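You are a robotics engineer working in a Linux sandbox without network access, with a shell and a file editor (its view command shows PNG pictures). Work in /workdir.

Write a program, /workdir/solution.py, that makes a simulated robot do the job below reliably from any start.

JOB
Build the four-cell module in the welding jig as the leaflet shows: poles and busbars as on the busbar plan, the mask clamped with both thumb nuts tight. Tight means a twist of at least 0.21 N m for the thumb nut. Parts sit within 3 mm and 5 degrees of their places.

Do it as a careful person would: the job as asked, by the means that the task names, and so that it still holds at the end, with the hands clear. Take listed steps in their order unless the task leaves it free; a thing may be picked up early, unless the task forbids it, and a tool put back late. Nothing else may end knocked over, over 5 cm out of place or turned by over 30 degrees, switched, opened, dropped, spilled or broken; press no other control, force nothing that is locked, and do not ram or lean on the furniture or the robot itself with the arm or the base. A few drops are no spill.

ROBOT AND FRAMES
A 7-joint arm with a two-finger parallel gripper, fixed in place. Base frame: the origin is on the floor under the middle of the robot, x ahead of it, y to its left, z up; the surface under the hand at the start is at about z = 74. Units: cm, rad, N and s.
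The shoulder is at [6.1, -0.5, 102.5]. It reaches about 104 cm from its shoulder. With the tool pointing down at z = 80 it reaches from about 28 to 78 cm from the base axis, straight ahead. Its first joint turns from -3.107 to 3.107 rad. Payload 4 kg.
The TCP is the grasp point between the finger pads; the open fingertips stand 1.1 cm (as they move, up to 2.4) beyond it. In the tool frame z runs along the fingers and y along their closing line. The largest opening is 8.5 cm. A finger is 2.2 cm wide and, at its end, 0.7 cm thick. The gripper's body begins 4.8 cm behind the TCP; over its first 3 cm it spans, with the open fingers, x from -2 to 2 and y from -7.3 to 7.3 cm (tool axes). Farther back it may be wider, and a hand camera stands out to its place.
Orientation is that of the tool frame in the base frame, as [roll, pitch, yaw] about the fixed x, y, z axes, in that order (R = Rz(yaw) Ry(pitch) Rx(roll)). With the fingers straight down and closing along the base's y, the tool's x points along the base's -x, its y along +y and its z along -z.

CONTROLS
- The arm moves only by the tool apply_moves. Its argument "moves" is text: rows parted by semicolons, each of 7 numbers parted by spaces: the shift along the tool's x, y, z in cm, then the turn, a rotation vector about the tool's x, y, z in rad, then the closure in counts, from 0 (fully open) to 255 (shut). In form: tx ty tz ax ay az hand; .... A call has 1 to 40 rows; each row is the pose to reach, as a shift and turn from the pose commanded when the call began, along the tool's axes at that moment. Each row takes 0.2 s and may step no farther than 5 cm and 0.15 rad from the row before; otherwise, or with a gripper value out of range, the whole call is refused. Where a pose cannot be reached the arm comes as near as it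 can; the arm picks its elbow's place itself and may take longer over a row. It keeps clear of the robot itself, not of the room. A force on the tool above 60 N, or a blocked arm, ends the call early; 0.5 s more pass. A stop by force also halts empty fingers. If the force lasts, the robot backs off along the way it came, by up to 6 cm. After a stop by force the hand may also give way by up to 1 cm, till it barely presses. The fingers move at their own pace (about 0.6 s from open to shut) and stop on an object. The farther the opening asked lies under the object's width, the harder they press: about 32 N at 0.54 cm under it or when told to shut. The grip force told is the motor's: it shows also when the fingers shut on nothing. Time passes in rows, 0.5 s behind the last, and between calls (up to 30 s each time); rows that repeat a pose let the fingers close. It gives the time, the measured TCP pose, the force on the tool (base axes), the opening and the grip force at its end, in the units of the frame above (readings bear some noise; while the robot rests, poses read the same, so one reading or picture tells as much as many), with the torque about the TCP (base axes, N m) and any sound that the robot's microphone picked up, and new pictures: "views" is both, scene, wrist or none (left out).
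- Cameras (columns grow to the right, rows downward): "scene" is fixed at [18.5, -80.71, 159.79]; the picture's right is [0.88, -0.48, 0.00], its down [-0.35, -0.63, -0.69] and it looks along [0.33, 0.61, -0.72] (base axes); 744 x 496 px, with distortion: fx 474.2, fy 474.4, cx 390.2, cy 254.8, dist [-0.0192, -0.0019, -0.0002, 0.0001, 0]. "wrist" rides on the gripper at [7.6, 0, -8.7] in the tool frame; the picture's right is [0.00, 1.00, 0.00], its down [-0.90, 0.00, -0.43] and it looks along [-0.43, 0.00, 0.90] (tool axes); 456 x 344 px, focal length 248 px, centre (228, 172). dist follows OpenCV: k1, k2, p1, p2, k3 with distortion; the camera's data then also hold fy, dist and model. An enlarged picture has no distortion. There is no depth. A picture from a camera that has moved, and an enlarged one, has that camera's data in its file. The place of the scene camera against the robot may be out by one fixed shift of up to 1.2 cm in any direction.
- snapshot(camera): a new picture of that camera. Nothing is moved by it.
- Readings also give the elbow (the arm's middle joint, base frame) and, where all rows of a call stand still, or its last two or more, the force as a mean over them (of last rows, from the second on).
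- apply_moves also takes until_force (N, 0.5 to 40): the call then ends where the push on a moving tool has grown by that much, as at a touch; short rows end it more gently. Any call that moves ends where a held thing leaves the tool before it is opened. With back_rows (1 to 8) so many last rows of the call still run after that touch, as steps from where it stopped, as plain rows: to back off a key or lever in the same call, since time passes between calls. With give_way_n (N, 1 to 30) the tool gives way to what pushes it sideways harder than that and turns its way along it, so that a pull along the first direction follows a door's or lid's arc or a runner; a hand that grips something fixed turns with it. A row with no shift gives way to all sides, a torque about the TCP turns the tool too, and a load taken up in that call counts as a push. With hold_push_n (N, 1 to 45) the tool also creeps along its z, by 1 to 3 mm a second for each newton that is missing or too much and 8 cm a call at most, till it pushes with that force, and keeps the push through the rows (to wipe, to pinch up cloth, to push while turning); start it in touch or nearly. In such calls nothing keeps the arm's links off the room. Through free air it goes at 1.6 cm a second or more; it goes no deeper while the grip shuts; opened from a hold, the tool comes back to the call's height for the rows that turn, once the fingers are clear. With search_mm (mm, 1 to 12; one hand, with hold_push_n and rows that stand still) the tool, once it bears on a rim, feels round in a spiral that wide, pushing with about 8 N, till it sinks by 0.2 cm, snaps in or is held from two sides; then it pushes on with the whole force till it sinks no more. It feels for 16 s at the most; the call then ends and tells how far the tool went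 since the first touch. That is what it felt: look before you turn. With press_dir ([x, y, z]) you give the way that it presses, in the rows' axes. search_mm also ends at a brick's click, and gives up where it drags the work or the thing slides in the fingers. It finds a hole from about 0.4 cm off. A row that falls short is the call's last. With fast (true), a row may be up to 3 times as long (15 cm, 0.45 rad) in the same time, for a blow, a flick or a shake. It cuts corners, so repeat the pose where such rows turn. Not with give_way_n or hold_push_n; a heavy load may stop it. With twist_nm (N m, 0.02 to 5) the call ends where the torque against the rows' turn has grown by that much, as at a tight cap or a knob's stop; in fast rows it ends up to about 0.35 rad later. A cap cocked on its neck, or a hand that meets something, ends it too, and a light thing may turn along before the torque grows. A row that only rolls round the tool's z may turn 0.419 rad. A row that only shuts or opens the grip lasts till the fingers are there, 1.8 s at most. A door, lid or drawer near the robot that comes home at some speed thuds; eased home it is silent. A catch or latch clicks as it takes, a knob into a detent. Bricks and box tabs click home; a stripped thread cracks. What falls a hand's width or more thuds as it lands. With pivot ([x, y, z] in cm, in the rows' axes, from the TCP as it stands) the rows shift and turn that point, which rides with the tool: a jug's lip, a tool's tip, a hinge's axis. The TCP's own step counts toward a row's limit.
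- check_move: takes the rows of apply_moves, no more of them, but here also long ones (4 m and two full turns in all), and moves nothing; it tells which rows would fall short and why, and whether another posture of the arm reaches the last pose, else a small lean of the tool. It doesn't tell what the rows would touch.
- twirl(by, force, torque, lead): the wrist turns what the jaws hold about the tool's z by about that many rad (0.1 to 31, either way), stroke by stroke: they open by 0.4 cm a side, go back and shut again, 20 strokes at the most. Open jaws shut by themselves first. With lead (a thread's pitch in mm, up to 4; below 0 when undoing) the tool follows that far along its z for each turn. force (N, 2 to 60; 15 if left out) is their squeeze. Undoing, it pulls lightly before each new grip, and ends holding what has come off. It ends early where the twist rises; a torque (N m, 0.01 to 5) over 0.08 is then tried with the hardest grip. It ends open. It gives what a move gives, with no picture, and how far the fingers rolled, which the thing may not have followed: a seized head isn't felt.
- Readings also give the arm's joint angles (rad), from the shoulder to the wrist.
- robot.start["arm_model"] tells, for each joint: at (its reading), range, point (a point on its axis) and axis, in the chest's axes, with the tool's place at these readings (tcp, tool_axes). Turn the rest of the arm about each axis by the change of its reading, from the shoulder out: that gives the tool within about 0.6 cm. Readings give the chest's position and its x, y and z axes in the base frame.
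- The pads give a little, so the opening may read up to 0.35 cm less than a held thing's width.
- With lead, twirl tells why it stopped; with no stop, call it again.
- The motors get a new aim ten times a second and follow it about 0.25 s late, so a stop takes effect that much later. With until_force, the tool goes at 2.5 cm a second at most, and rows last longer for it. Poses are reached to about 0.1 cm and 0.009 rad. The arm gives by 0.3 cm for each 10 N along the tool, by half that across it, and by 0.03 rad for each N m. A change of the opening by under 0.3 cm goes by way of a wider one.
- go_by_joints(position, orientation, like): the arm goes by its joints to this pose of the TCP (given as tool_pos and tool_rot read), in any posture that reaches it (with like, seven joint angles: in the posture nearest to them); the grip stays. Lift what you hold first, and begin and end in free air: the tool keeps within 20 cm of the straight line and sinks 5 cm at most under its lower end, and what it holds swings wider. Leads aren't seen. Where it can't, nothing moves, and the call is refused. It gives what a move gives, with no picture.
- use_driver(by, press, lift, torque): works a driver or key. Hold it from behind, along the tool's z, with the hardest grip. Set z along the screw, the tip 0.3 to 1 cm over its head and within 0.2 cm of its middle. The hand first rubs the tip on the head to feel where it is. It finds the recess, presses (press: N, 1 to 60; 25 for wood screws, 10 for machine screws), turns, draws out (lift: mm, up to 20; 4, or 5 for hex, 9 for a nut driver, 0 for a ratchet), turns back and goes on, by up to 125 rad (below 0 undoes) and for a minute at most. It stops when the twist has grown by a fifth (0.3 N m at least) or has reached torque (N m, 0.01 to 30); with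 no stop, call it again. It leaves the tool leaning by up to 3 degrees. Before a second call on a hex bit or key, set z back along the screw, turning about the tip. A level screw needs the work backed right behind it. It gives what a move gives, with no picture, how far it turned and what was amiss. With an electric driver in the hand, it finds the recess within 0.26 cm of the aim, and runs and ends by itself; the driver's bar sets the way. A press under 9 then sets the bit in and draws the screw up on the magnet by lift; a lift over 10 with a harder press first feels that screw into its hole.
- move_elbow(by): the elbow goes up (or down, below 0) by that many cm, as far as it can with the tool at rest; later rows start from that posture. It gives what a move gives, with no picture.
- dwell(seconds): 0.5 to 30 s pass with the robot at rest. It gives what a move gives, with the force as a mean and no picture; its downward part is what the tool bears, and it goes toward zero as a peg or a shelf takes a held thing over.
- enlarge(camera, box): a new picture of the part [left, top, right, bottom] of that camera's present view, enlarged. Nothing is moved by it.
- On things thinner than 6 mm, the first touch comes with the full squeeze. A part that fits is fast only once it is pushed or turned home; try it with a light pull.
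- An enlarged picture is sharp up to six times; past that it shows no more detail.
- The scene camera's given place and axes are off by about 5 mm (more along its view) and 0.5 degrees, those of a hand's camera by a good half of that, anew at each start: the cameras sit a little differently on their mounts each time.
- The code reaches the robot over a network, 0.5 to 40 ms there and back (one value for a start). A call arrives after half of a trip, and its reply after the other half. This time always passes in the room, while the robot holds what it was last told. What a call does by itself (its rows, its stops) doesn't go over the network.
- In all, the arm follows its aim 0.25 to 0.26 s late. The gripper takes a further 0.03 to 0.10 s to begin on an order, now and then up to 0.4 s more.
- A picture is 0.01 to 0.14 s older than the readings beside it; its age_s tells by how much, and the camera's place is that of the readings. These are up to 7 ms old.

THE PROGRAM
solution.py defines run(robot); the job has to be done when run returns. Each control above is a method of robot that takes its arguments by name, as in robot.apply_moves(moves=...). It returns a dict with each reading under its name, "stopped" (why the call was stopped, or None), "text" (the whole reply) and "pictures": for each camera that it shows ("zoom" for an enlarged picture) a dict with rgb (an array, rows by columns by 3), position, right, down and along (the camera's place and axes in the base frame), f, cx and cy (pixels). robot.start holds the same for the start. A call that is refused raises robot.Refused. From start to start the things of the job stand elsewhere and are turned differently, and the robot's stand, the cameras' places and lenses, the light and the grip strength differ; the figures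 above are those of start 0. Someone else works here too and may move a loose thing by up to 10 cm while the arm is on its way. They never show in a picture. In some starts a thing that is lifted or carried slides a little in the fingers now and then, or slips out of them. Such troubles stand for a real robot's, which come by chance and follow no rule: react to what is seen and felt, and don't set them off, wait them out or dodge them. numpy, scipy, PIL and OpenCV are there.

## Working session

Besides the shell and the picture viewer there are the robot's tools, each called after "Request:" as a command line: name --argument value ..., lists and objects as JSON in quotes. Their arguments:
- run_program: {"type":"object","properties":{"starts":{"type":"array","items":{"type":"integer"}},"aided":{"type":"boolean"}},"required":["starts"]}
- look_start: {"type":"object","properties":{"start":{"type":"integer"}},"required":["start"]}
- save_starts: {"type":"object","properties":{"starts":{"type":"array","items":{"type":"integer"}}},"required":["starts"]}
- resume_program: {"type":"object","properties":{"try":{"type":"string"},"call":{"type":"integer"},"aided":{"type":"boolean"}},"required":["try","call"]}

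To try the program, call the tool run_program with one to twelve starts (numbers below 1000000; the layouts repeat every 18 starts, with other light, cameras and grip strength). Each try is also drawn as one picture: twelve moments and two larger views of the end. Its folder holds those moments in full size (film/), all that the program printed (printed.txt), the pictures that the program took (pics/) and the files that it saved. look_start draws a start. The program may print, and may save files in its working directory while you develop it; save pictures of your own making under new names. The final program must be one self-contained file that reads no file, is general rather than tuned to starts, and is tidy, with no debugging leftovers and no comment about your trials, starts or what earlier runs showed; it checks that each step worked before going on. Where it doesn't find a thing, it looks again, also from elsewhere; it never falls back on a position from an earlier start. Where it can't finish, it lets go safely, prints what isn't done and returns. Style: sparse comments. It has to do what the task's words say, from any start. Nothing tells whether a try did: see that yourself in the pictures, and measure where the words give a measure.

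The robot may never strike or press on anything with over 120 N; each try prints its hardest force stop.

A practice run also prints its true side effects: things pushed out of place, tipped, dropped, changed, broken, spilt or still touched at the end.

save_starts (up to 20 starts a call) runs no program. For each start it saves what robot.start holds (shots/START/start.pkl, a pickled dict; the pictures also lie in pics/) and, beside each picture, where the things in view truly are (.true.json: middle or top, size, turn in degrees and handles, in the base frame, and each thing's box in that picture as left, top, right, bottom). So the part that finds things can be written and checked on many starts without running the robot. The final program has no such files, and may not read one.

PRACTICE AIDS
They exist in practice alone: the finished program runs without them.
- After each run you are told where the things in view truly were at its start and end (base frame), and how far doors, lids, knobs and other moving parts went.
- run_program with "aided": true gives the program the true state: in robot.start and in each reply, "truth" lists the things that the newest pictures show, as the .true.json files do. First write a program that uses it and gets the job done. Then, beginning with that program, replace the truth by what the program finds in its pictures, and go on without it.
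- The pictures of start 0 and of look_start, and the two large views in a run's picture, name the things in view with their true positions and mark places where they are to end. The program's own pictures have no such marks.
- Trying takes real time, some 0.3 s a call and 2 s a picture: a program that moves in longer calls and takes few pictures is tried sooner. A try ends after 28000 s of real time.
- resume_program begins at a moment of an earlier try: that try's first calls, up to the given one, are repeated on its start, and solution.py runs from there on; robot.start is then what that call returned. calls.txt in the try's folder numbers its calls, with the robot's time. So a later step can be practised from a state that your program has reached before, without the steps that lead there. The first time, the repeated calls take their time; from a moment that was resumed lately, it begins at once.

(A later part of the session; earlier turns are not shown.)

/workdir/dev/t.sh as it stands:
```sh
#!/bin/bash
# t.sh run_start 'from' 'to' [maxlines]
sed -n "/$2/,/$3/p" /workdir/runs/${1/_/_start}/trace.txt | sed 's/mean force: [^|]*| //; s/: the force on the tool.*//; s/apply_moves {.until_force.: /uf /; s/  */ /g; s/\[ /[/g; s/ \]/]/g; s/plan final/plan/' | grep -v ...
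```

View /workdir/runs/030_start142/film.png

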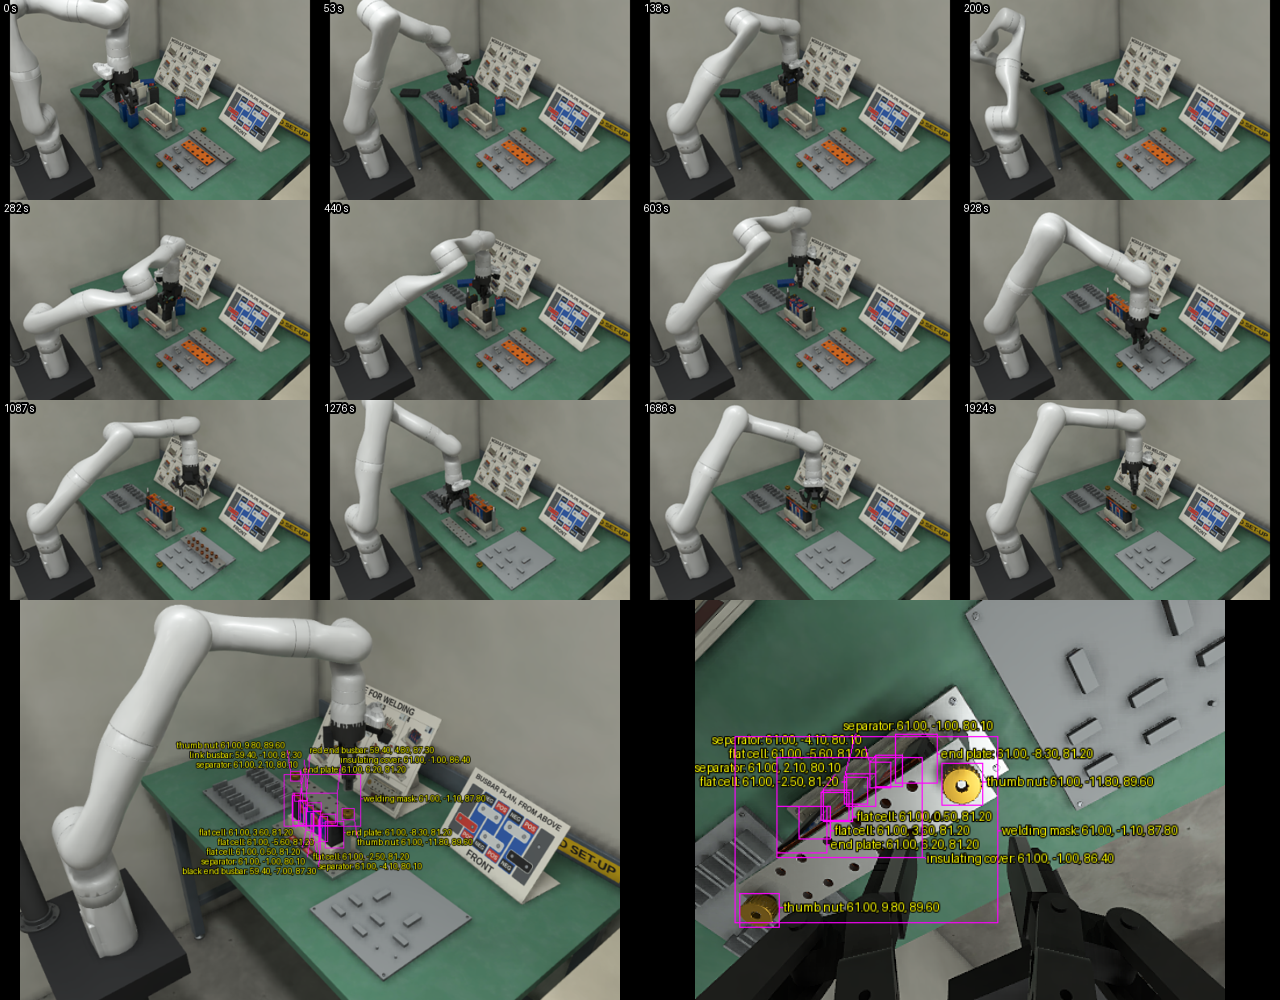

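```bash
cd /workdir/dev; W=170 ./t.sh 030_141 'STEP 0' 'STEP 2' 200 | grep -v -E "confirm (cell|thumb|cover|link|red|sep)|low route" | awk '/STEP 1/{f=1} {print}' | head -75; grep -n -B14 -A6 "grip on the cell" ../runs/030_start137/trace.txt | cut -c1-170;  grep -n -B12 -A8 "grip on the cell" ../runs/030_start132/trace.txt | cut -c1-170
```

```text
 108.1 #57 STEP 0 end plate [-0.534, 0.777, 0.592, 1.192, -0.419, 1.288, -1.1]
 108.1 #57 plan True open 8.4/6.2 run 5.6 lean 0.00/0.00 spin -0.28 merit 2.62 to [56. -3.86 75.15] r[-0. 0. -89.9]
 108.1 #57 take end plate[39.83 22.98 74.] r[0. 0. 18.4] 
 108.1 #57 plan True open 8.4/6.2 run 5.6 lean 0.00/0.00 spin -0.28 merit 2.62 to [56. -3.86 75.15] r[-0. 0. -89.9]
 123.6 #60 confirm end plate True [39.77 23.01 73.95] r[-0. 0. 20.1] 0.55
 123.6 #61 plan True open 8.4/6.2 run 5.6 lean 0.00/0.00 spin -0.25 merit 2.63 to [56. -3.86 75.15] r[-0. 0. -89.9]
 127.9 #65 confirm end plate True [39.76 23.02 73.95] r[0. -0. 19.3] 0.58
 127.9 #65 confirm end plate True [39.76 23.01 73.95] r[-0. 0. 19.7] 0.61
 134.4 #68 hover 
 140.2 #71 hold [0.03 0. 9.73] pitch -0.4 0.71 jig [0.02 7.14 7.71] up [-0.15 0.45] yaw -89.7 w 6.25 F [-0.1 0. -1.2]
 140.2 #71 insert 
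 142.8 #74 hold [0.04 0. 9.72] pitch -0.4 0.73 jig [-0.09 7.17 4.89] up [-0.11 0.5] yaw -89.7 w 6.25 F [-0.2 -0.3 -1.]
 145.2 #75 uf 5.0} [56.03 -3.86 89.1] F [-1.5 0. -0.1] w 6.25 stopped in row 8
 145.2 #75 lowered to 4.23
 146.3 #77 hold [0.04 0. 9.72] pitch -0.4 0.73 jig [0.05 7.08 4.21] up [-0.18 0.49] yaw -89.7 w 6.25 F [-0.7 0.6 0.]
 147.4 #78 give way False
 149.9 #82 hold [0.04 0. 9.72] pitch -0.4 0.73 jig [-0. 7.17 4.62] up [0.08 -0.17] yaw -89.7 w 6.25 F [0.1 -0.7 -1.1]
 152.8 #84 uf 10.35} [55.85 -3.92 88.99] F [-0.2 -0.3 -0.3] w 6.25 stopped in row 3
 152.8 #84 lowered to 4.12
 153.9 #86 hold [0.04 0. 9.72] pitch -0.4 0.74 jig [-0.18 7.14 4.13] up [0.37 -0.29] yaw -90.2 w 6.25 F [-2.6 1.1 1.6]
 155.9 #88 give way True
 158.4 #90 uf 10.35} [55.86 -3.83 89.] F [0.6 0.4 0.9] w 6.25 stopped in row 3
 158.4 #90 lowered to 4.13
 159.4 #92 hold [0.04 0. 9.72] pitch -0.4 0.74 jig [-0.17 7.24 4.1] up [0.13 -0.23] yaw -90.2 w 6.25 F [-0.9 0.8 0.2]
 160.5 #93 give way False
 163.0 #97 hold [0.04 0. 9.72] pitch -0.3 0.74 jig [-0.02 7.28 4.56] up [0.12 -0.25] yaw -89.7 w 6.25 F [0.7 -0.5 -2.6]
 166.0 #99 uf 11.700000000000001} [56.03 -3.68 88.84] F [-0.8 1.2 0.8] w 6.25 stopped in row 3
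 166.0 #99 lowered to 3.97
 167.0 #101 hold [0.03 0. 9.72] pitch -0.3 0.74 jig [0.05 7.36 3.98] up [-0.36 -0.18] yaw -89.7 w 6.25 F [-0.4 2.9 0.9]
 169.1 #103 give way True
 174.1 #106 lowered to -0.24
 177.8 #108 left at [0.03 7.52 -0.24] r[0.4 0.1 -89.6]
 184.5 #113 inspect end plate [-0.14 0. -0.09] r[-0.2 0.3 0.1] 0.84 ev 86 views 2
 184.5 #113 STEP 1 end plate [-0.216, 0.511, -0.103, 1.356, 0.056, 1.281, 0.681]
 184.5 #113 plan True open 8.4/6.2 run 5.6 lean 0.00/0.00 spin 1.47 merit 2.50 to [56.01 -18.3 75.15] r[0. 0. 90.1]
 184.5 #113 take end plate[71.36 -6.79 74.] r[-0. -0. 78.2] 
 184.5 #113 plan True open 8.4/6.2 run 5.6 lean 0.00/0.00 spin 1.47 merit 2.50 to [56.01 -18.3 75.15] r[0. 0. 90.1]
 187.9 #116 confirm end plate True [71.3 -6.83 73.95] r[-0. 0. 76.5] 0.62
 187.9 #117 plan True open 8.4/6.2 run 5.6 lean 0.00/0.00 spin 1.44 merit 2.51 to [56.01 -18.3 75.15] r[0. 0. 90.1]
 192.5 #121 confirm end plate True [71.38 -6.89 73.93] r[-0.7 0.4 76.5] 0.65
 192.5 #121 confirm end plate True [71.34 -6.87 73.87] r[-0.5 0.3 76.1] 0.70
 198.9 #124 hover 
 203.1 #127 hold [-0.54 -0. 9.58] pitch 3.2 0.71 jig [-0.04 -8.01 8.01] up [0.21 3.27] yaw 90.0 w 6.23 F [0. 0.1 -1.2]
 203.1 #127 insert 
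 205.7 #130 hold [-0.54 -0.01 9.59] pitch 3.1 0.74 jig [-0.01 -7.29 4.82] up [0.12 0.03] yaw 90.0 w 6.23 F [-0.2 -0.3 -0.7]
 208.3 #131 uf 5.0} [55.97 -18.27 88.92] F [-0.5 -0.2 -0.2] w 6.23 stopped in row 8
 208.3 #131 lowered to 4.16
 209.3 #133 hold [-0.55 -0.01 9.59] pitch 3.2 0.71 jig [0.04 -7.25 4.17] up [-0.01 0.06] yaw 90.1 w 6.23 F [-0.3 0. -0.7]
 210.4 #134 give way False
 213.2 #138 hold [-0.55 -0.01 9.59] pitch 3.2 0.75 jig [0.04 -7.27 4.68] up [0.05 0.1] yaw 90.1 w 6.23 F [-0.1 -0.3 -2.1]
 216.1 #140 uf 10.35} [56.04 -18.24 88.88] F [0.2 0.4 -0.4] w 6.23 stopped in row 3
 216.1 #140 lowered to 4.12
 217.1 #142 hold [-0.5 -0.01 9.59] pitch 2.8 0.72 jig [0.06 -7.2 4.15] up [-0.11 -0.49] yaw 90.2 w 6.23 F [-1.4 -1. 0.2]
 218.2 #143 give way False
 220.7 #147 hold [-0.5 -0.01 9.59] pitch 2.8 0.72 jig [0.09 -7.31 4.6] up [0.09 -0.03] yaw 90.2 w 6.23 F [-0.5 0.7 -1.1]
 222.6 #150 hold [-0.5 -0.01 9.6] pitch 2.7 0.75 jig [0.04 -7.19 4.56] up [0.08 -0.05] yaw 90.2 w 6.23 F [-0.7 0. -1.8]
 226.0 #153 uf 11.700000000000001} [55.96 -18.09 88.89] F [-1. -0.9 0.3] w 6.23 stopped in row 3
 226.0 #153 lowered to 4.13
 227.1 #155 hold [-0.47 -0.01 9.6] pitch 2.4 0.74 jig [-0.07 -7.16 4.13] up [0.17 -0.01] yaw 89.8 w 6.23 F [-1.8 0.9 0.7]
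 229.1 #157 give way True
 231.8 #159 uf 11.700000000000001} [55.92 -18.04 88.9] F [-1. -0.2 0.1] w 6.23 stopped in row 3
 231.8 #159 lowered to 4.14
 232.9 #161 hold [-0.45 -0.01 9.6] pitch 2.3 0.75 jig [-0.1 -7.1 4.13] up [0.15 -0.07] yaw 89.7 w 6.23 F [-1.1 -0.2 0.8]
 234.0 #162 give way False
 236.5 #166 hold [-0.46 -0.01 9.6] pitch 2.3 0.75 jig [0.06 -7.36 4.66] up [-0.05 -0.05] yaw 90.2 w 6.23 F [-0.1 -0.4 -0.9]
 239.4 #168 uf 13.049999999999999} [55.99 -18.41 88.85] F [-1. 0.8 0.3] w 6.22 stopped in row 3
 239.4 #168 lowered to 4.08
 240.5 #170 hold [-0.4 -0.01 9.59] pitch 1.9 0.72 jig [-0.06 -7.41 4.12] up [0.31 -0.47] yaw 90.3 w 6.22 F [-2.4 -1.2 1.1]
 242.5 #172 give way True
 245.1 #174 uf 13.049999999999999} [55.87 -18.47 88.83] F [-0.1 1.1 0.4] w 6.22 stopped in row 3
 245.1 #174 lowered to 4.07
 246.1 #176 hold [-0.34 -0.01 9.6] pitch 1.3 0.74 jig [-0.14 -7.34 4.05] up [0.04 -1.34] yaw 90.3 w 6.22 F [-0.7 0.5 0.1]
 247.2 #177 give way False
 249.7 #181 hold [-0.34 -0.01 9.6] pitch 1.3 0.77 jig [0.26 -7.36 4.53] up [-0.27 0.52] yaw 90.3 w 6.22 F [-0.7 -0.1 -0.7]
 251.6 #184 hold [-0.34 -0.01 9.6] pitch 1.3 0.76 jig [0.25 -7.36 4.58] up [-0.26 0.55] yaw 89.8 w 6.22 F [-0.4 0.5 -0.8]
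183- 482.6 #298   apply_moves {'until_force': 5.0} [61.04 -7.5  84.86] F [ 0.1 -0.1 -2.7] w 5.4 stopped in row 6: the force on the tool changed by as much as was asked; t
184- 482.6 #298   lowered to -0.00
185- 485.7 #300  left at [ 0.09 -1.51 -0.  ] r[-0.1 -0.  90.2]
186- 492.4 #305  inspect cell [ 0.02 -0.05 -0.01] r[0.1 0.3 0.4] 0.71 ev 46 views 2
187- 492.4 #305  recheck cell [-0.01  0.03 -0.02] r[0.2 0.1 0.1] 0.77 ev 36 views 2
188- 492.4 #305  recheck cell [-0.06  0.03  0.03] r[ 0.1  0.3 -0. ] 0.77 ev 49 views 2
189- 492.4 #305  STEP 8 cell [-0.157, 0.62, -0.065, 1.162, 0.035, 1.361, -0.501]
190- 492.4 #305  plan final False open 7.6/5.4 run 5.7 lean 0.00/0.00 spin -0.15 merit 2.63 to [46.5   2.5  74.02] r[  0.   0. 180.]
191- 492.4 #305  take cell[75.89 11.4  74.  ] r[   0.    -0.  -179.5] 
192- 492.4 #305   plan final False open 7.6/5.4 run 5.7 lean 0.00/0.00 spin -0.15 merit 2.63 to [46.5   2.5  74.02] r[  0.   0. 180.]
193- 500.4 #308   confirm cell True [75.85 11.39 74.02] r[  -0.     0.  -179.3] 0.61
194- 500.4 #308   plan final False open 7.6/5.4 run 5.7 lean 0.00/0.00 spin -0.15 merit 2.64 to [46.5   2.5  74.02] r[  0.   0. 180.]
195- 506.6 #312   confirm cell True [75.79 11.38 74.02] r[  -0.    -0.  -179.7] 0.67
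196- 506.6 #312   confirm cell True [75.8  11.38 74.02] r[  -0.    -0.  -179.6] 0.66
197: 516.3 #317   TROUBLE take the grip on the cell is 6.3 cm wide
198- 516.3 #317  recover 
199- 516.3 #317   look_again 
200- 536.6 #334    confirm cell True [75.83 11.45 74.02] r[   0.     0.  -179.7] 0.71
201- 536.6 #334  STEP 8 cell [0.024, 0.963, -0.579, 0.648, 0.483, 1.515, 2.002]
202- 536.6 #334  plan final False open 7.6/5.4 run 4.5 lean 0.20/0.20 spin -0.19 merit 2.76 to [46.5   2.5  74.02] r[  0.   0. 135.]
203- 536.6 #334  take cell[75.83 11.45 74.02] r[   0.     0.  -179.7] 
195- 531.2 #325   lowered to 0.05
196- 534.3 #327  left at [0.03 1.46 0.05] r[ -0.2  -0.2 -90.1]
197- 540.8 #332  inspect cell [ 0.38 -0.02  0.13] r[-0.2 -1.4 -0.2] 0.73 ev 56 views 2
198- 540.8 #332  recheck cell [-0.3   0.04  0.04] r[0.5 1.5 0.3] 0.75 ev 78 views 2
199- 540.8 #332  STEP 7 cell [0.031, 0.497, 0.229, 1.375, -0.113, 1.281, 0.791]
200- 540.8 #332  plan final False open 4.9/2.7 run 5.7 lean 0.79/0.79 spin -0.23 merit 1.97 to [ 42.5  -14.5   74.03] r[  0.   0. 180.]
201- 540.8 #332  take cell[42.78 -8.5  76.73] r[ -33.9 -107.2  107.2] 
202- 540.8 #332   plan final False open 4.9/2.7 run 5.7 lean 0.79/0.79 spin -0.23 merit 1.97 to [ 42.5  -14.5   74.03] r[  0.   0. 180.]
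203- 553.3 #335   confirm cell True [42.84 -8.32 76.59] r[ -34.6 -107.6  107.2] 0.72
204- 553.3 #335   plan final False open 4.9/2.7 run 5.7 lean 0.79/0.79 spin -0.20 merit 1.96 to [ 42.5  -14.5   74.03] r[  0.   0. 180.]
205- 560.0 #339   confirm cell True [42.8  -8.32 76.43] r[ -33.6 -106.5  108. ] 0.56
206- 560.0 #339   confirm cell True [42.89 -8.25 76.55] r[ -34.6 -107.6  107.2] 0.68
207: 569.4 #344   TROUBLE take the grip on the cell is 3.3 cm wide
208- 569.4 #344  recover 
209- 569.4 #344   look_again 
210- 588.7 #361    confirm cell True [42.72 -8.59 76.73] r[ -34.2 -107.   107. ] 0.59
211- 588.7 #361  STEP 7 cell [-0.321, 0.065, 0.005, 2.04, 0.003, 0.937, 2.14]
212- 588.7 #361  plan final False open 4.9/2.7 run 5.7 lean 0.98/0.59 spin -0.18 merit 1.74 to [ 42.5  -14.5   74.03] r[  0.   0. 180.]
213- 588.7 #361  take cell[42.72 -8.59 76.73] r[ -34.2 -107.   107. ] 
214- 588.7 #361   plan final False open 4.9/2.7 run 5.7 lean 0.98/0.59 spin -0.18 merit 1.74 to [ 42.5  -14.5   74.03] r[  0.   0. 180.]
215- 602.6 #364   confirm cell True [42.68 -8.31 76.65] r[ -33.5 -107.4  107.2] 0.49
```

```bash
cd /workdir/dev; ls; wc -l *.py; cat make.sh
```

```text
a_base.py
b_arm.py
c_vision.py
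d_shapes.py
data1.pkl
e_find.py
ed.py
explib.py
f_bench.py
fake.py
find_all.py
fix0.pkl
g_move.py
h_plan.py
i_handle.py
j_job.py
make.sh
mont.py
old
plan_all.py
py.sh
reg.py
resume.py
t.sh
tools.py
trace.txt
truth.pkl
truth.py
v.py
world0.pkl
world1.pkl
world10.pkl
world11.pkl
world12.pkl
world13.pkl
world14.pkl
world15.pkl
world16.pkl
world17.pkl
world2.pkl
world3.pkl
world4.pkl
world5.pkl
world6.pkl
world7.pkl
world8.pkl
world9.pkl
x_data.py
x_data2.py
x_data3.py
x_dev.py
   111 a_base.py
   166 b_arm.py
   343 c_vision.py
   240 d_shapes.py
   413 e_find.py
     2 ed.py
    38 explib.py
   137 f_bench.py
    18 fake.py
    22 find_all.py
   234 g_move.py
   311 h_plan.py
   207 i_handle.py
   376 j_job.py
    12 mont.py
    18 plan_all.py
    15 reg.py
    28 resume.py
   122 tools.py
    16 truth.py
    10 v.py
    47 x_data.py
    21 x_data2.py
    12 x_data3.py
   118 x_dev.py
  3037 total
#!/bin/sh
cd /workdir/dev; cat [a-w]_*.py "$@" > ../solution.py; python -m py_compile ../solution.py; wc -l ../solution.py
```

```bash
cd /workdir/dev; cat i_handle.py
```

```text
# ---------------------------------------------------------------- picking up and setting down

SQUARE_HOLD = np.array([0.3, 0.03, 0.1, 0.004, 0.1, 0.004])
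SKEW_HOLD = np.array([0.4, 0.2, 0.4, 0.15, 0.15, 0.02])
LIFT = 2.6


class Held(Body):
    """A part in the fingers, with the pose in which it was gripped, the opening then and the place it came from."""

    def __init__(self, shape, grip, arm):
        super().__init__(shape, inv(grip.T), True)
        self.gripped = self.anchor = self.T
        self.width, self.reading, self.source = grip.width, arm.width, arm.measured() @ self.T
        self.square = np.abs(self.T[1, :3]).max() > 0.998 or shape is NUT
        self.firm = self.square and np.linalg.norm(self.middle) < 6

    def likelihood(self, body, view):
        """A fit's score, less what speaks against it: parts slide downward, and seldom swing."""
        pads = (tip_reach(self.width) - 0.5) * EZ
        slide = apply(body.T @ inv(self.gripped), pads) - pads
        astray = np.linalg.norm(np.cross(slide, view.tool[2, :3])) + max(slide @ view.tool[2, :3], 0)
        return (body.score - max(0.13, 0.8 / self.shape.radius) * astray - 0.3 * gap(body.T, self.gripped)[1]
                - 0.2 * (not between_pads(self.shape, body.T, self.width)[0]))


class Handler(Planner):
    """Picks parts up and sets them down."""

    def approach(self, T):
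        """Goes straight to a pose nearby if that way is free."""
        poses = dense([self.arm.aim, T])
        gaps = self.room(poses, self.arm.width, self.held)
        turn = abs(self.arm.spin(T) - self.arm.present_spin())
        if gap(poses[0], T)[0] < 20 and turn < 0.8 and gaps.min() > min(gaps[0], gaps[-1], 1) - 0.1:
            self.go([T], 2.5)
        else:
            self.travel(T)

    def expect(self, body, views):
        if not self.bench.confirm(body, views):
            raise Trouble("the %s is no longer where it was" % body.shape.name, body.middle)

    def look_from_afar(self, body, pick):
        """Makes sure from a safe height that the body and the tall things round it are still in their places."""
        arm = self.arm
        T = backed(body.T @ pick.grip.T, pick.run)
        far = [P for P in (backed(T, d) for d in (11, 8, 5, 2)) if arm.reaches(P) and self.way_up(P, MAX_OPENING)
               and self.room(P[None], MAX_OPENING)[0] > 1]
        if not far:
            far = [self.viewpoint(body.middle, 26, np.clip(arm.spin(T), -2.3, 2.3)), self.way_up(T, pick.opening)[-1]]
        shot, spin = (body.middle, body.shape.radius + 1.5), arm.spin(T)
        views = []
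        if edge_on(body.shape, pick.grip.width):
            views = self.look_round(body.middle, 25, [(spin - np.copysign(1.3, spin), (0, 0))], [shot])
        self.travel(next(P for P in far if P is not None))
        arm.rest()
        tall = [other for other in self.bench.loose if other is not body and other.shape in (CELL, PLATE)
                and np.linalg.norm(other.middle - body.middle) < 22 and not self.setbacks]
        views.append(self.picture(*shot))
        self.expect(body, views)
        whole = [self.picture()] if tall else []
        for other in tall:
            if self.bench.exposure(other, whole) > 0.7:
                self.expect(other, whole)
        return views

    def close_on(self, body, pick, views):
        """Looks once more from close by, puts the fingers round the body and shuts them."""
        arm = self.arm
        arm.set_opening(pick.opening)
        self.approach(backed(body.T @ pick.grip.T, pick.run))
        arm.rest()
        close = [self.picture(body.middle, body.shape.radius + 0.5)]
        if not edge_on(body.shape, pick.grip.width):
            self.expect(body, close)
        self.bench.confirm(body, close + views)
        T = body.T @ pick.grip.T
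        if gap(arm.aim, T)[1] > 0.2:
            raise Trouble("the %s lies otherwise than it seemed" % body.shape.name)
        self.go([backed(T, pick.run - 0.3), T], 0.5, until_force=8)
        if gap(arm.aim, T)[0] > 0.45:
            self.go([backed(arm.aim, pick.run)], 1.0)
            raise Trouble("the fingers met something beside the %s" % body.shape.name, body.middle)
        if body.shape in (SEPARATOR, COVER) and body.middle[2] < self.bench.ground + 0.4:
            # So thin a part is only caught with the fingertips right on the table.
            arm.set_opening(min(pick.opening, pick.grip.width + 0.9))
            self.go([shifted(arm.aim, -0.8 * EZ)], 0.12, until_force=3)
        arm.set_opening(pick.grip.width - pick.squeeze)
        if arm.width > pick.grip.width + 0.3:
            arm.rest(1.0)
        width = arm.width
        if not (0.1 if pick.grip.rough else pick.grip.width - 0.45) <= width <= pick.grip.width + 0.45:
            arm.set_opening(pick.opening)
            self.go([backed(arm.aim, pick.run)], 1.0)
            raise Trouble("the grip on the %s is %.1f cm wide" % (body.shape.name, width), body.middle)

    def take(self, body, seats):
        """Grips the body and lifts it. Returns where it is to go and whether that is its seat."""
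        arm = self.arm
        pick = self.plan(body, seats)[0]
        try:
            views = self.look_from_afar(body, pick)
            pick, goal, final = self.plan(body, seats)
            self.close_on(body, pick, views)
        except Trouble:
            self.failed.append(body.T @ pick.grip.T)
            raise
        self.bench.loose.remove(body)
        self.held = Held(body.shape, pick.grip, arm)
        if not self.go([shifted(arm.aim, LIFT * EZ)], 0.5, until_force=20):
            self.bench.loose.append(self.let_go())
            raise Trouble("the %s does not come free" % body.shape.name, body.middle)
        return goal, final

    def measure_hold(self, anew=False):
        """Finds the part's pose between the fingers; anew, it also allows for its having slid."""
        held, arm = self.held, self.arm
        arm.rest()
        self.check_hold()
        radius = min(held.shape.radius, 9) + (1.5 if anew else 0.6)
        view = self.picture(apply(arm.aim @ held.T, held.shape.middle), radius)
        slack, scene = SQUARE_HOLD if held.square else SKEW_HOLD, self.bench.scene()
        before, worth = held.T, functools.partial(held.likelihood, view=view)
        fit([held], [view], scene, (0.5, 0.25, 0.1), slack, [held.anchor])
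        if anew or worth(held) < 0.62:
            others = [Body(held.shape, T, True) for T in slid_poses(held.shape, held.gripped, view, held.square)]
            for other in others:
                fit([other], [view], scene, (0.4, 0.2, 0.1), slack * [1, 1, 3, 1, 1, 1])
            best = max(others, key=worth, default=held)
            if worth(best) > worth(held) + 0.05:
                held.T, held.anchor, held.score = best.T, best.T, best.score
        if held.score < 0.4:
            held.T = before
            arm.rest()
            self.check_hold()
            raise Trouble("the %s is not seen in the fingers" % held.shape.name, arm.aim[:3, 3])
        return view

    def let_go(self, run=4.0):
        """Opens the fingers and backs away from the part, which is returned as it then stands."""
        arm, held = self.arm, self.held
        body = Body(held.shape, arm.measured() @ held.T)
        poses = np.array([backed(arm.aim, d) for d in (0.3, 1, 2, 3)])
        openings = [min(held.width + spare, MAX_OPENING) for spare in (1.6, 1.1, 0.7)]
        self.held = None
        arm.set_opening(max(openings, key=lambda opening: round(min(self.room(poses, opening).min(), 0.2), 2)))
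        if run:
            self.go([backed(arm.aim, run)], 0.8)
        return body

    def set_down(self, place, low=True):
        """Lowers the held part till it, or else a fingertip, touches the table."""
        held, ground = self.held, self.bench.ground
        if lean(place @ inv(held.T)) > 2:
            return self.lay_over(place)
        self.travel(shifted(place, 4 * EZ) @ inv(held.T), low)
        try:
            self.measure_hold(True)
        except Trouble:
            if self.held is None:
                raise
        T = place @ inv(held.T)
        if not self.arm.reaches(T) or lean(T) > MAX_LEAN + 0.2:
            T = self.arm.aim
        T = shifted(T, (ground - min(lowest(held.shape, T @ held.T), lowest(hand_shape(held.width, True), T))) * EZ)
        if self.go([shifted(T, 2 * EZ), shifted(T, 0.6 * EZ)], 0.5, until_force=8):
            self.go([shifted(T, -0.6 * EZ)], 0.12, until_force=3)
        body = self.let_go(5)
        body.T = self.settled(body.shape, body.T)
        self.bench.loose.append(body)

    def lay_over(self, place):
        """Lets the loosely held mask hang, stands it on its far end and lays it over to the other side."""
        held, arm, ground = self.held, self.arm, self.bench.ground
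        grip = Grip(inv(held.T), held.width)
        end = np.array([np.copysign(MASK.high[0], -grip.T[0, 3]), 0, 1.6])
        self.go([shifted(arm.aim, (HANG - LIFT) * EZ)], 0.8)
        held.T = inv(swung(grip, 1.0).T)
        T = place @ swung(grip, SWING).T
        T = shifted(T, np.r_[apply(place, end)[:2], ground] - apply(T @ held.T, end))
        self.travel(shifted(T, 4 * EZ))
        self.go([shifted(T, -3 * EZ)], 0.25, until_force=4)
        spoke = apply(arm.aim, (tip_reach(held.width) - 0.8) * EZ) - [*apply(place, end)[:2], ground]
        length, away = np.linalg.norm(spoke), -np.sign(end[0]) * place[:3, 0]
        slopes = np.linspace(np.arcsin(spoke[2] / length), 0.18, 12)[1:]
        self.go([shifted(arm.aim, length * (np.cos(slope) * away + np.sin(slope) * EZ) - spoke) for slope in slopes], 0.5)
        self.go([shifted(arm.aim, -3 * EZ)], 0.15, until_force=5)
        self.let_go(5)
        self.bench.loose.append(Body(MASK, place))

    def put_aside(self):
        """Leaves the held part on a bare place of the table."""
        held = self.held
        body, grip = Body(held.shape, self.arm.aim @ held.T), Grip(inv(held.T), held.width)
        for rest, margin in itertools.product(rests(held.shape), MARGINS):
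            if can_leave(held.shape, grip, rest):
                place = self.resting_place(body, grip, self.resting_poses(body, rest, margin), margin, set())
                if place is not None:
                    return self.set_down(place, low=False)
        spots = self.free_spots(body, MARGINS[1])
        if not len(spots):
            raise Trouble("there is no place to put the %s down" % held.shape.name)
        T = self.arm.with_spin(spots[0], -EZ, 0)
        self.set_down(shifted(T @ held.T, (T[2, 3] - min(lowest(held.shape, T @ held.T), T[2, 3] - 2.5)) * EZ), low=False)
```

```bash
cd /workdir/dev; cat j_job.py
```

```text
# ---------------------------------------------------------------- the job

# Heights above its seat at which a part enters something narrow.
GATES = {PLATE: (WALL_TOP,), SEPARATOR: (WALL_TOP,), CELL: (STACK_TOP, 9.8, WALL_TOP), COVER: (1.0, 0.4),
         LINK: (0.6,), RED_BAR: (0.6,), BLACK_BAR: (0.6,), MASK: (2.1, 0.45), NUT: (0.5,)}
NUDGES = [(0, 0), (0, 0), (0, 1), (0, -1), (1, 0), (-1, 0), (0, 2), (0, -2)]
QUARTER = rot(PI / 2 * EZ)
MASK_SEAT = BOSS_TOP + 0.15
PITCH, THREAD_START = 0.125, 0.95
SNUG, TIGHT = 0.07, 0.32
PATIENCE = 16

# The module in the order of the leaflet, in the jig's frame: x to the back, y to the left.
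STEPS = (
    [(PLATE, pose([0, y, 0], QUARTER)) for y in PLATE_SEATS]
    + [(SEPARATOR, pose([0, y, 0], QUARTER)) for y in SLOT_SEATS]
    + [(CELL, pose([0, y, 0], QUARTER.T if k % 2 else QUARTER)) for k, y in enumerate(CELL_SEATS)]
    + [(COVER, pose([0, 0, STACK_TOP], QUARTER))]
    + [(LINK, pose([x * POLE_ROW, y, BOSS_TOP], QUARTER)) for x, y in zip((1, -1, 1), SLOT_SEATS)]
    + [(shape, pose([-POLE_ROW, y, BOSS_TOP], QUARTER)) for shape, y in ((RED_BAR, 5.92), (BLACK_BAR, -5.92))]
    + [(MASK, pose([0, 0, MASK_SEAT], QUARTER))]
    + [(NUT, pose([0, y, MASK_SEAT + 1.9])) for y in POST_SEATS]
)


class Builder(Handler):
    """Fits the parts one after the other."""

    mask_down = clamped = False

    def seats(self, shape, seat):
        """The poses that count as the seat."""
        seat = self.bench.jig.T @ seat
        if shape is NUT:
            return [seat @ pose(rotation=rot(angle * EZ)) for angle in np.arange(0, 2 * PI, PI / 6)]
        return [seat] if shape is CELL else [seat, seat @ HALF_TURN]

    def sits(self, body, seats):
        apart = body.middle - apply(seats[0], body.shape.middle)
        if body.shape is NUT:
            return np.linalg.norm(apart[:2]) < 0.3 and -0.4 < apart[2] < THREAD_START + 0.25 and body.T[2, 2] > 0.98
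        leeway = [0.28, 0.28, 0.45 if body.shape in BUSBARS else 0.28]
        return np.linalg.norm(apart / leeway) < 1 and min(gap(body.T, seat)[1] for seat in seats) < 0.07

    def choose(self, shape, seats):
        """The part of this shape to be fitted next: one that is in the way, or else the handiest."""
        bench = self.bench
        if not any(body.shape is shape for body in bench.loose):
            self.hunt(shape)
        bodies = [body for body in bench.loose if body.shape is shape]
        bodies.sort(key=lambda body: np.linalg.norm(body.middle - self.arm.shoulder) - 50 * body.T[2, 2]
                    - 200 * (clearance(shape, body.T, [bench.jig] + bench.mounted)[0] < 1))
        if not bodies:
            raise Trouble("no %s is in sight" % shape.name)
        for body in bodies:
            if self.grippable(body, seats):
                return body
        faint = shape in SMALL and bodies[0].score < 0.5
        if faint or not (self.setbacks and self.make_way(bodies[0], seats)) and self.setbacks % 3 == 2:
            bench.forget(bodies[0])
            raise Trouble("what seemed a %s cannot be gripped" % shape.name)
        return bodies[0]

    def make_way(self, body, seats):
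        """Moves aside a part that keeps the fingers from the body, if there is one."""
        loose = self.bench.loose
        for other in [other for other in loose if other is not body and clearance(body.shape, body.T, [other], 9)[0] < 9]:
            loose.remove(other)
            hinders = self.grippable(body, seats)
            loose.append(other)
            if hinders and self.grippable(other, []):
                self.set_down(self.take(other, [])[0])
                return True
        return False

    def fetch(self, shape, seats):
        """Ends with such a part in the grip that it is fitted in; returns its seat."""
        body = self.choose(shape, seats)
        for _ in range(5):
            goal, final = self.take(body, seats)
            if final:
                return goal
            self.set_down(goal)
            body = self.bench.loose[-1]
        raise Trouble("the %s could not be set upright" % shape.name, body.middle)

    def height(self, seat):
        return (self.arm.measured() @ self.held.T)[2, 3] - seat[2, 3]

    def line_up(self, goal):
        """Brings the held part to a pose close by, checking in pictures."""
        corners = np.array([self.held.shape.low, self.held.shape.high * [1, 1, 0]])
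        T = goal @ inv(self.held.T)
        for _ in range(2):
            self.go([T], 0.8)
            view = self.measure_hold()
            if np.abs(apply(view.tool @ self.held.T, corners) - apply(goal, corners))[:, :2].max() < 0.09:
                break
            T = goal @ inv(self.held.T) @ blend(np.eye(4), inv(view.tool) @ self.arm.aim, 0.4)
        else:
            self.go([T], 0.8)

    def gates(self, seat):
        in_rack = self.held.shape is SEPARATOR and np.linalg.norm((seat - self.bench.jig.T)[:3, 3]) > 10
        return (RIB_TOP,) if in_rack else GATES[self.held.shape]

    def hover(self, seat):
        """Carries the part to just above its seat."""
        held = self.held
        self.travel(shifted(seat, (self.gates(seat)[0] + 3.5) * EZ) @ inv(held.T), low=True)
        self.measure_hold(True)
        T = seat @ inv(held.T)
        if not self.arm.allows(T) or self.room(T[None], held.width)[0] < -0.35 or lean(T) > 0.1 and held.shape is NUT:
            raise Trouble("the %s sits askew in the fingers" % held.shape.name)

    def lower(self, seat, firmness):
        """Lowers the part, slowly where it is narrow, till something bears it."""
        for gate in self.gates(seat) + (0,):
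            for level, speed, force in ((gate + 0.35, 0.5, 9), (gate - 0.45, 0.12, 5)):
                drop = self.height(seat) - level
                if drop > 0.2 and not self.go([shifted(self.arm.aim, -drop * EZ)], speed, until_force=force * firmness):
                    return

    def give_way(self):
        """Moves with a push from the side, if there is one."""
        push = self.arm.rest() * [1, 1, 0]
        if np.linalg.norm(push) < 1.2:
            return False
        give = 0.015 + 0.0003 * np.sum(self.held.T[:3, 3] ** 2)
        self.go([shifted(self.arm.aim, 0.3 * EZ + unit(push) * min(give * np.linalg.norm(push), 0.2))], 0.3)
        return True

    def insert(self, seat):
        shape, gates = self.held.shape, self.gates(seat)
        level, stops = gates[0] + 0.4, []
        for attempt, nudge in enumerate(NUDGES):
            self.line_up(shifted(seat, np.r_[0.12 * np.array(nudge), level]))
            for _ in range(4):
                self.lower(seat, 1 + 0.15 * attempt)
                if self.height(seat) > 0.15:
                    self.measure_hold()
                level = self.height(seat) + 0.5
                if level < 0.7:
                    return
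                if not self.give_way():
                    # Twice at one height past the last narrow place is the seat: the part has slid in the fingers.
                    stops.append(self.arm.aim[2, 3])
                    past = level < min(gates[-1], 2.9) or shape in BUSBARS and level < 0.85
                    if past and np.ptp(stops[-2:]) < 0.15 < len(stops) - 1:
                        return
                    break
            self.go([shifted(self.arm.aim, (level - self.height(seat)) * EZ)], 0.5)
        self.go([shifted(self.arm.aim, (gates[0] + 1 - level) * EZ)], 0.6)
        raise Trouble("the %s does not go in" % shape.name, seat[:3, 3])

    def put_aside(self):
        """A separator, which would fall over on the table, goes back into the slot that it came from."""
        slot, self.held.source = self.held.source, None
        if self.held.shape is not SEPARATOR or slot is None or slot[2, 2] < 0.99:
            return super().put_aside()
        self.hover(slot)
        self.insert(slot)
        self.bench.loose.append(self.let_go())
        self.bench.loose[-1].T = slot

    def feel_stud(self, seat):
        """Makes sure that the stud is in the held nut, which then cannot be moved sideways."""
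        arm = self.arm
        for _ in range(2):
            T = shifted(arm.aim, 0.08 * EZ)
            free = self.go([T, shifted(T, 0.4 * T[:3, 1])], 0.08, until_force=3.5)
            self.go([T], 0.2)
            if not free:
                self.held.T = self.held.anchor = inv(T) @ seat
                return
            if arm.send([T] * 3, hold_push_n=6, search_mm=6):
                break
        self.go([shifted(arm.aim, 1.5 * EZ)], 0.4)
        raise Trouble("the thumb nut does not find its stud")

    def best_fit(self, body, views, favour):
        """The body as the views show it, at its seat or near it; a pose that counts as seated is favoured so much."""
        scene = self.bench.scene(body)
        tries = [Body(body.shape, T) for T in [body.seat] + [shifted(body.T, rise * EZ) for rise in (0, 0.35, 0.7)]]
        fit(tries[:1], views, scene, (0.25, 0.15, 0.1), np.array([0.1, 0.1, 0.02, 0.01, 0.01, 0.02]))
        for other in tries[1:]:
            fit([other], views, scene, (0.4, 0.2, 0.1), np.array([0.3, 0.3, 0.3, 0.1, 0.1, 0.1]))
        return max(tries, key=lambda other: other.score + favour * self.sits(other, [body.seat]))

    def inspect(self, body):
        """Checks from two sides that the body sits in its seat, and that others of its kind are still in theirs."""
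        bench, arm, shape = self.bench, self.arm, body.shape
        top = apply(body.seat, (shape.high[2] - 1) * EZ)
        arm.rest()
        near = np.linalg.norm(arm.aim[:3, 3] - top) < 9 and lean(arm.aim) < 1
        views = [self.picture(top, min(shape.radius, 9) + 0.6)] if near else []
        middle, spin = np.r_[bench.jig.T[:2, 3], top[2]], np.clip(arm.present_spin(), -2.2, 2.2)
        stations = [(spin - np.copysign(2.2, spin), (0, 0)), (spin, (0, 0))][:2 - len(views)]
        views += self.look_round((middle + top) / 2, 23, stations, [(middle, 9.5)])
        seen = self.best_fit(body, views, 0.1)
        if seen.score < max(0.52 - 0.06 * self.setbacks, 0.3):
            raise Trouble("the %s is not seen in its seat" % shape.name, top)
        if not self.sits(seen, [body.seat]):
            body.T = seen.T
            raise Trouble("the %s is not down in its seat" % shape.name, top if self.setbacks else None)
        if shape is CELL and redness(seen.T @ HALF_TURN, views) > redness(seen.T, views) + 0.15:
            body.T = seen.T @ HALF_TURN
            raise Trouble("the cell's poles are the wrong way round")
        kin = [other for other in bench.mounted if other.shape is shape or {other.shape, shape} <= set(BUSBARS)]
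        bench.mount(body)
        for other in kin:
            seen = self.best_fit(other, views, 0.15)
            if seen.evidence > 10 and (seen.score < 0.35 or not self.sits(seen, [other.seat])):
                bench.mounted.remove(other)
                bench.loose.append(other)
                raise Trouble("a fitted %s has left its seat" % other.shape.name, other.middle)

    def reach_for(self, nut):
        """Puts the open fingers round a nut that is on its stud."""
        arm = self.arm
        position = nut.middle - NUT.middle + fitting_grips(NUT)[0].T[:3, 3]
        T = pose(position, axes(-EZ, arm.aim[:3, 1]))
        if gap(arm.aim, T)[0] < 0.25 and arm.width > 3.5:
            return
        arm.set_opening(4.4)
        if np.linalg.norm((arm.aim[:3, 3] - position)[:2]) > 0.6:
            self.go([backed(arm.aim, 3)], 0.8)
            T = arm.with_spin(position, -EZ, 0)
            self.travel(backed(T, 3))
        if not self.go([T], 0.5, until_force=8) and gap(arm.aim, T)[0] > 0.4:
            self.go([backed(arm.aim, 3)], 1.0)
            raise Trouble("the fingers met something beside the thumb nut", nut.middle)

    def nut_gap(self, nut, seat):
        """Measures how far the nut between the open fingers stands above the mask."""
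        self.arm.rest()
        view = self.picture(nut.middle, 2.8)
        tries = [Body(NUT, pose([*seat[:2, 3], nut.middle[2] - NUT.middle[2] - drop])) for drop in (0, 0.3, 0.6, -0.3)]
        for body in tries:
            fit([body], [view], self.bench.scene(nut), (0.3, 0.15, 0.1), np.array([0.03, 0.03, 0.5, 0.02, 0.02, 1e-3]))
        best = max(tries, key=lambda body: body.score)
        if best.score < 0.45 or not self.sits(best, [seat]):
            self.go([backed(self.arm.aim, 4)], 0.8)
            raise Trouble("the thumb nut is not seen on its stud", nut.middle)
        nut.T, nut.score = pose([*seat[:2, 3], best.T[2, 3]]), best.score
        return nut.T[2, 3] - seat[2, 3]

    def run_down(self, nut, seat):
        """Screws the nut down till it is just short of the mask, which one nut alone would tip."""
        height = start = self.nut_gap(nut, seat)
        for count in range(7):
            if height < 0.34:
                return
            if count >= 2 and height > start - 0.15:
                break
            self.reach_for(nut)
            turn, snug = self.arm.twirl(min((height - 0.22) / PITCH * 2 * PI, 15.7), SNUG, PITCH)
            nut.T[2, 3] -= turn / (2 * PI) * PITCH / 2
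            height = self.nut_gap(nut, seat)
            if snug and height < 0.5:
                return
            if snug:
                self.arm.twirl(-3, TIGHT, PITCH)
        self.go([backed(self.arm.aim, 4)], 0.8)
        nut.caught = height < THREAD_START - 0.25
        raise Trouble("the thumb nut does not run down its stud", nut.middle)

    def tighten(self, torque):
        """Turns the nut between the fingers till the torque is met, a little less where they slip; returns how far."""
        total = 0
        for share in (1, 0.92, 0.85, 0.8):
            turn, met = self.arm.twirl(15.7, share * torque, PITCH)
            total += turn
            if met:
                return total
        self.go([backed(self.arm.aim, 4)], 0.8)
        raise Trouble("a thumb nut does not get tight")

    def clamp(self):
        """Brings the mask down level, then tightens the nuts by turns, as each one eases the other."""
        nuts = self.bench.mounted[-2:]
        if not self.mask_down:
            self.reach_for(nuts[1])
            self.tighten(SNUG)
            self.arm.twirl(-4, TIGHT, PITCH)
            self.mask_down = True
        turns = []
        for nut in nuts * 3:
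            nut.T[2, 3] = nut.seat[2, 3] + 0.1 * (len(turns) < 2)
            self.reach_for(nut)
            turns.append(self.tighten(TIGHT))
            if len(turns) > 2 and max(turns[-2:]) < 1.5:
                break
        self.clamped = True
        self.go([backed(self.arm.aim, 3)], 0.8)

    def pending(self):
        """The numbers of the steps that are still to be done."""
        return sorted(set(range(len(STEPS))) - {body.step for body in self.bench.mounted})

    def do_step(self, step):
        bench, (shape, seat) = self.bench, STEPS[step]
        seats = self.seats(shape, seat)
        there = [body for body in bench.loose if body.shape is shape and self.sits(body, seats)]
        if there and getattr(there[0], "caught", True):
            body = there[0]
            seat = min(seats, key=lambda seat: gap(seat, body.T)[1])
            if shape is NUT:
                self.reach_for(body)
        else:
            seat = self.fetch(shape, seats)
            self.hover(seat)
            goal = shifted(seat, THREAD_START * EZ * (shape is NUT))
            self.insert(goal)
            if shape is NUT:
                self.feel_stud(goal)
            body = self.let_go(0 if shape is NUT else 4)
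            bench.loose.append(body)
        body.step, body.seat = step, seat
        if shape is NUT:
            self.run_down(body, seat)
            bench.mount(body)
        else:
            self.inspect(body)

    def recover(self, trouble):
        if self.held is not None:
            self.put_aside()
        if trouble.place is not None:
            self.look_again(trouble.place)
            if self.bench.lacking(STOCK) and self.setbacks == 1:
                self.search_table()

    def build(self):
        surveyed, trouble = False, None
        while not self.clamped and self.setbacks < PATIENCE:
            try:
                if trouble is not None:
                    self.recover(trouble)
                if not surveyed:
                    self.take_stock()
                    surveyed = True
                elif self.pending():
                    self.do_step(self.pending()[0])
                else:
                    self.clamp()
                self.setbacks, self.leads, trouble = 0, None, None
            except Trouble as setback:
                print("Setback: %s." % setback)
                self.setbacks, trouble = self.setbacks + 1, setback

    def withdraw(self):
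        """Puts down whatever is held and takes the hand clear."""
        for _ in range(3):
            try:
                if self.held is not None:
                    self.put_aside()
                up = self.way_up(self.arm.aim, self.arm.width) or [self.arm.aim]
                self.go(up + [backed(up[-1], 5)] * self.arm.reaches(backed(up[-1], 5)))
                return
            except Trouble as setback:
                print("Setback: %s." % setback)


def run(robot):
    builder = Builder(robot)
    builder.build()
    builder.withdraw()
    if builder.clamped:
        print("The module is built and both thumb nuts are tight.")
    else:
        left = collections.Counter(STEPS[step][0].name for step in builder.pending())
        print("Not done:", ", ".join(["fitting %d x %s" % (count, name) for name, count in left.items()]
                                     + ["tightening the thumb nuts"]))
```

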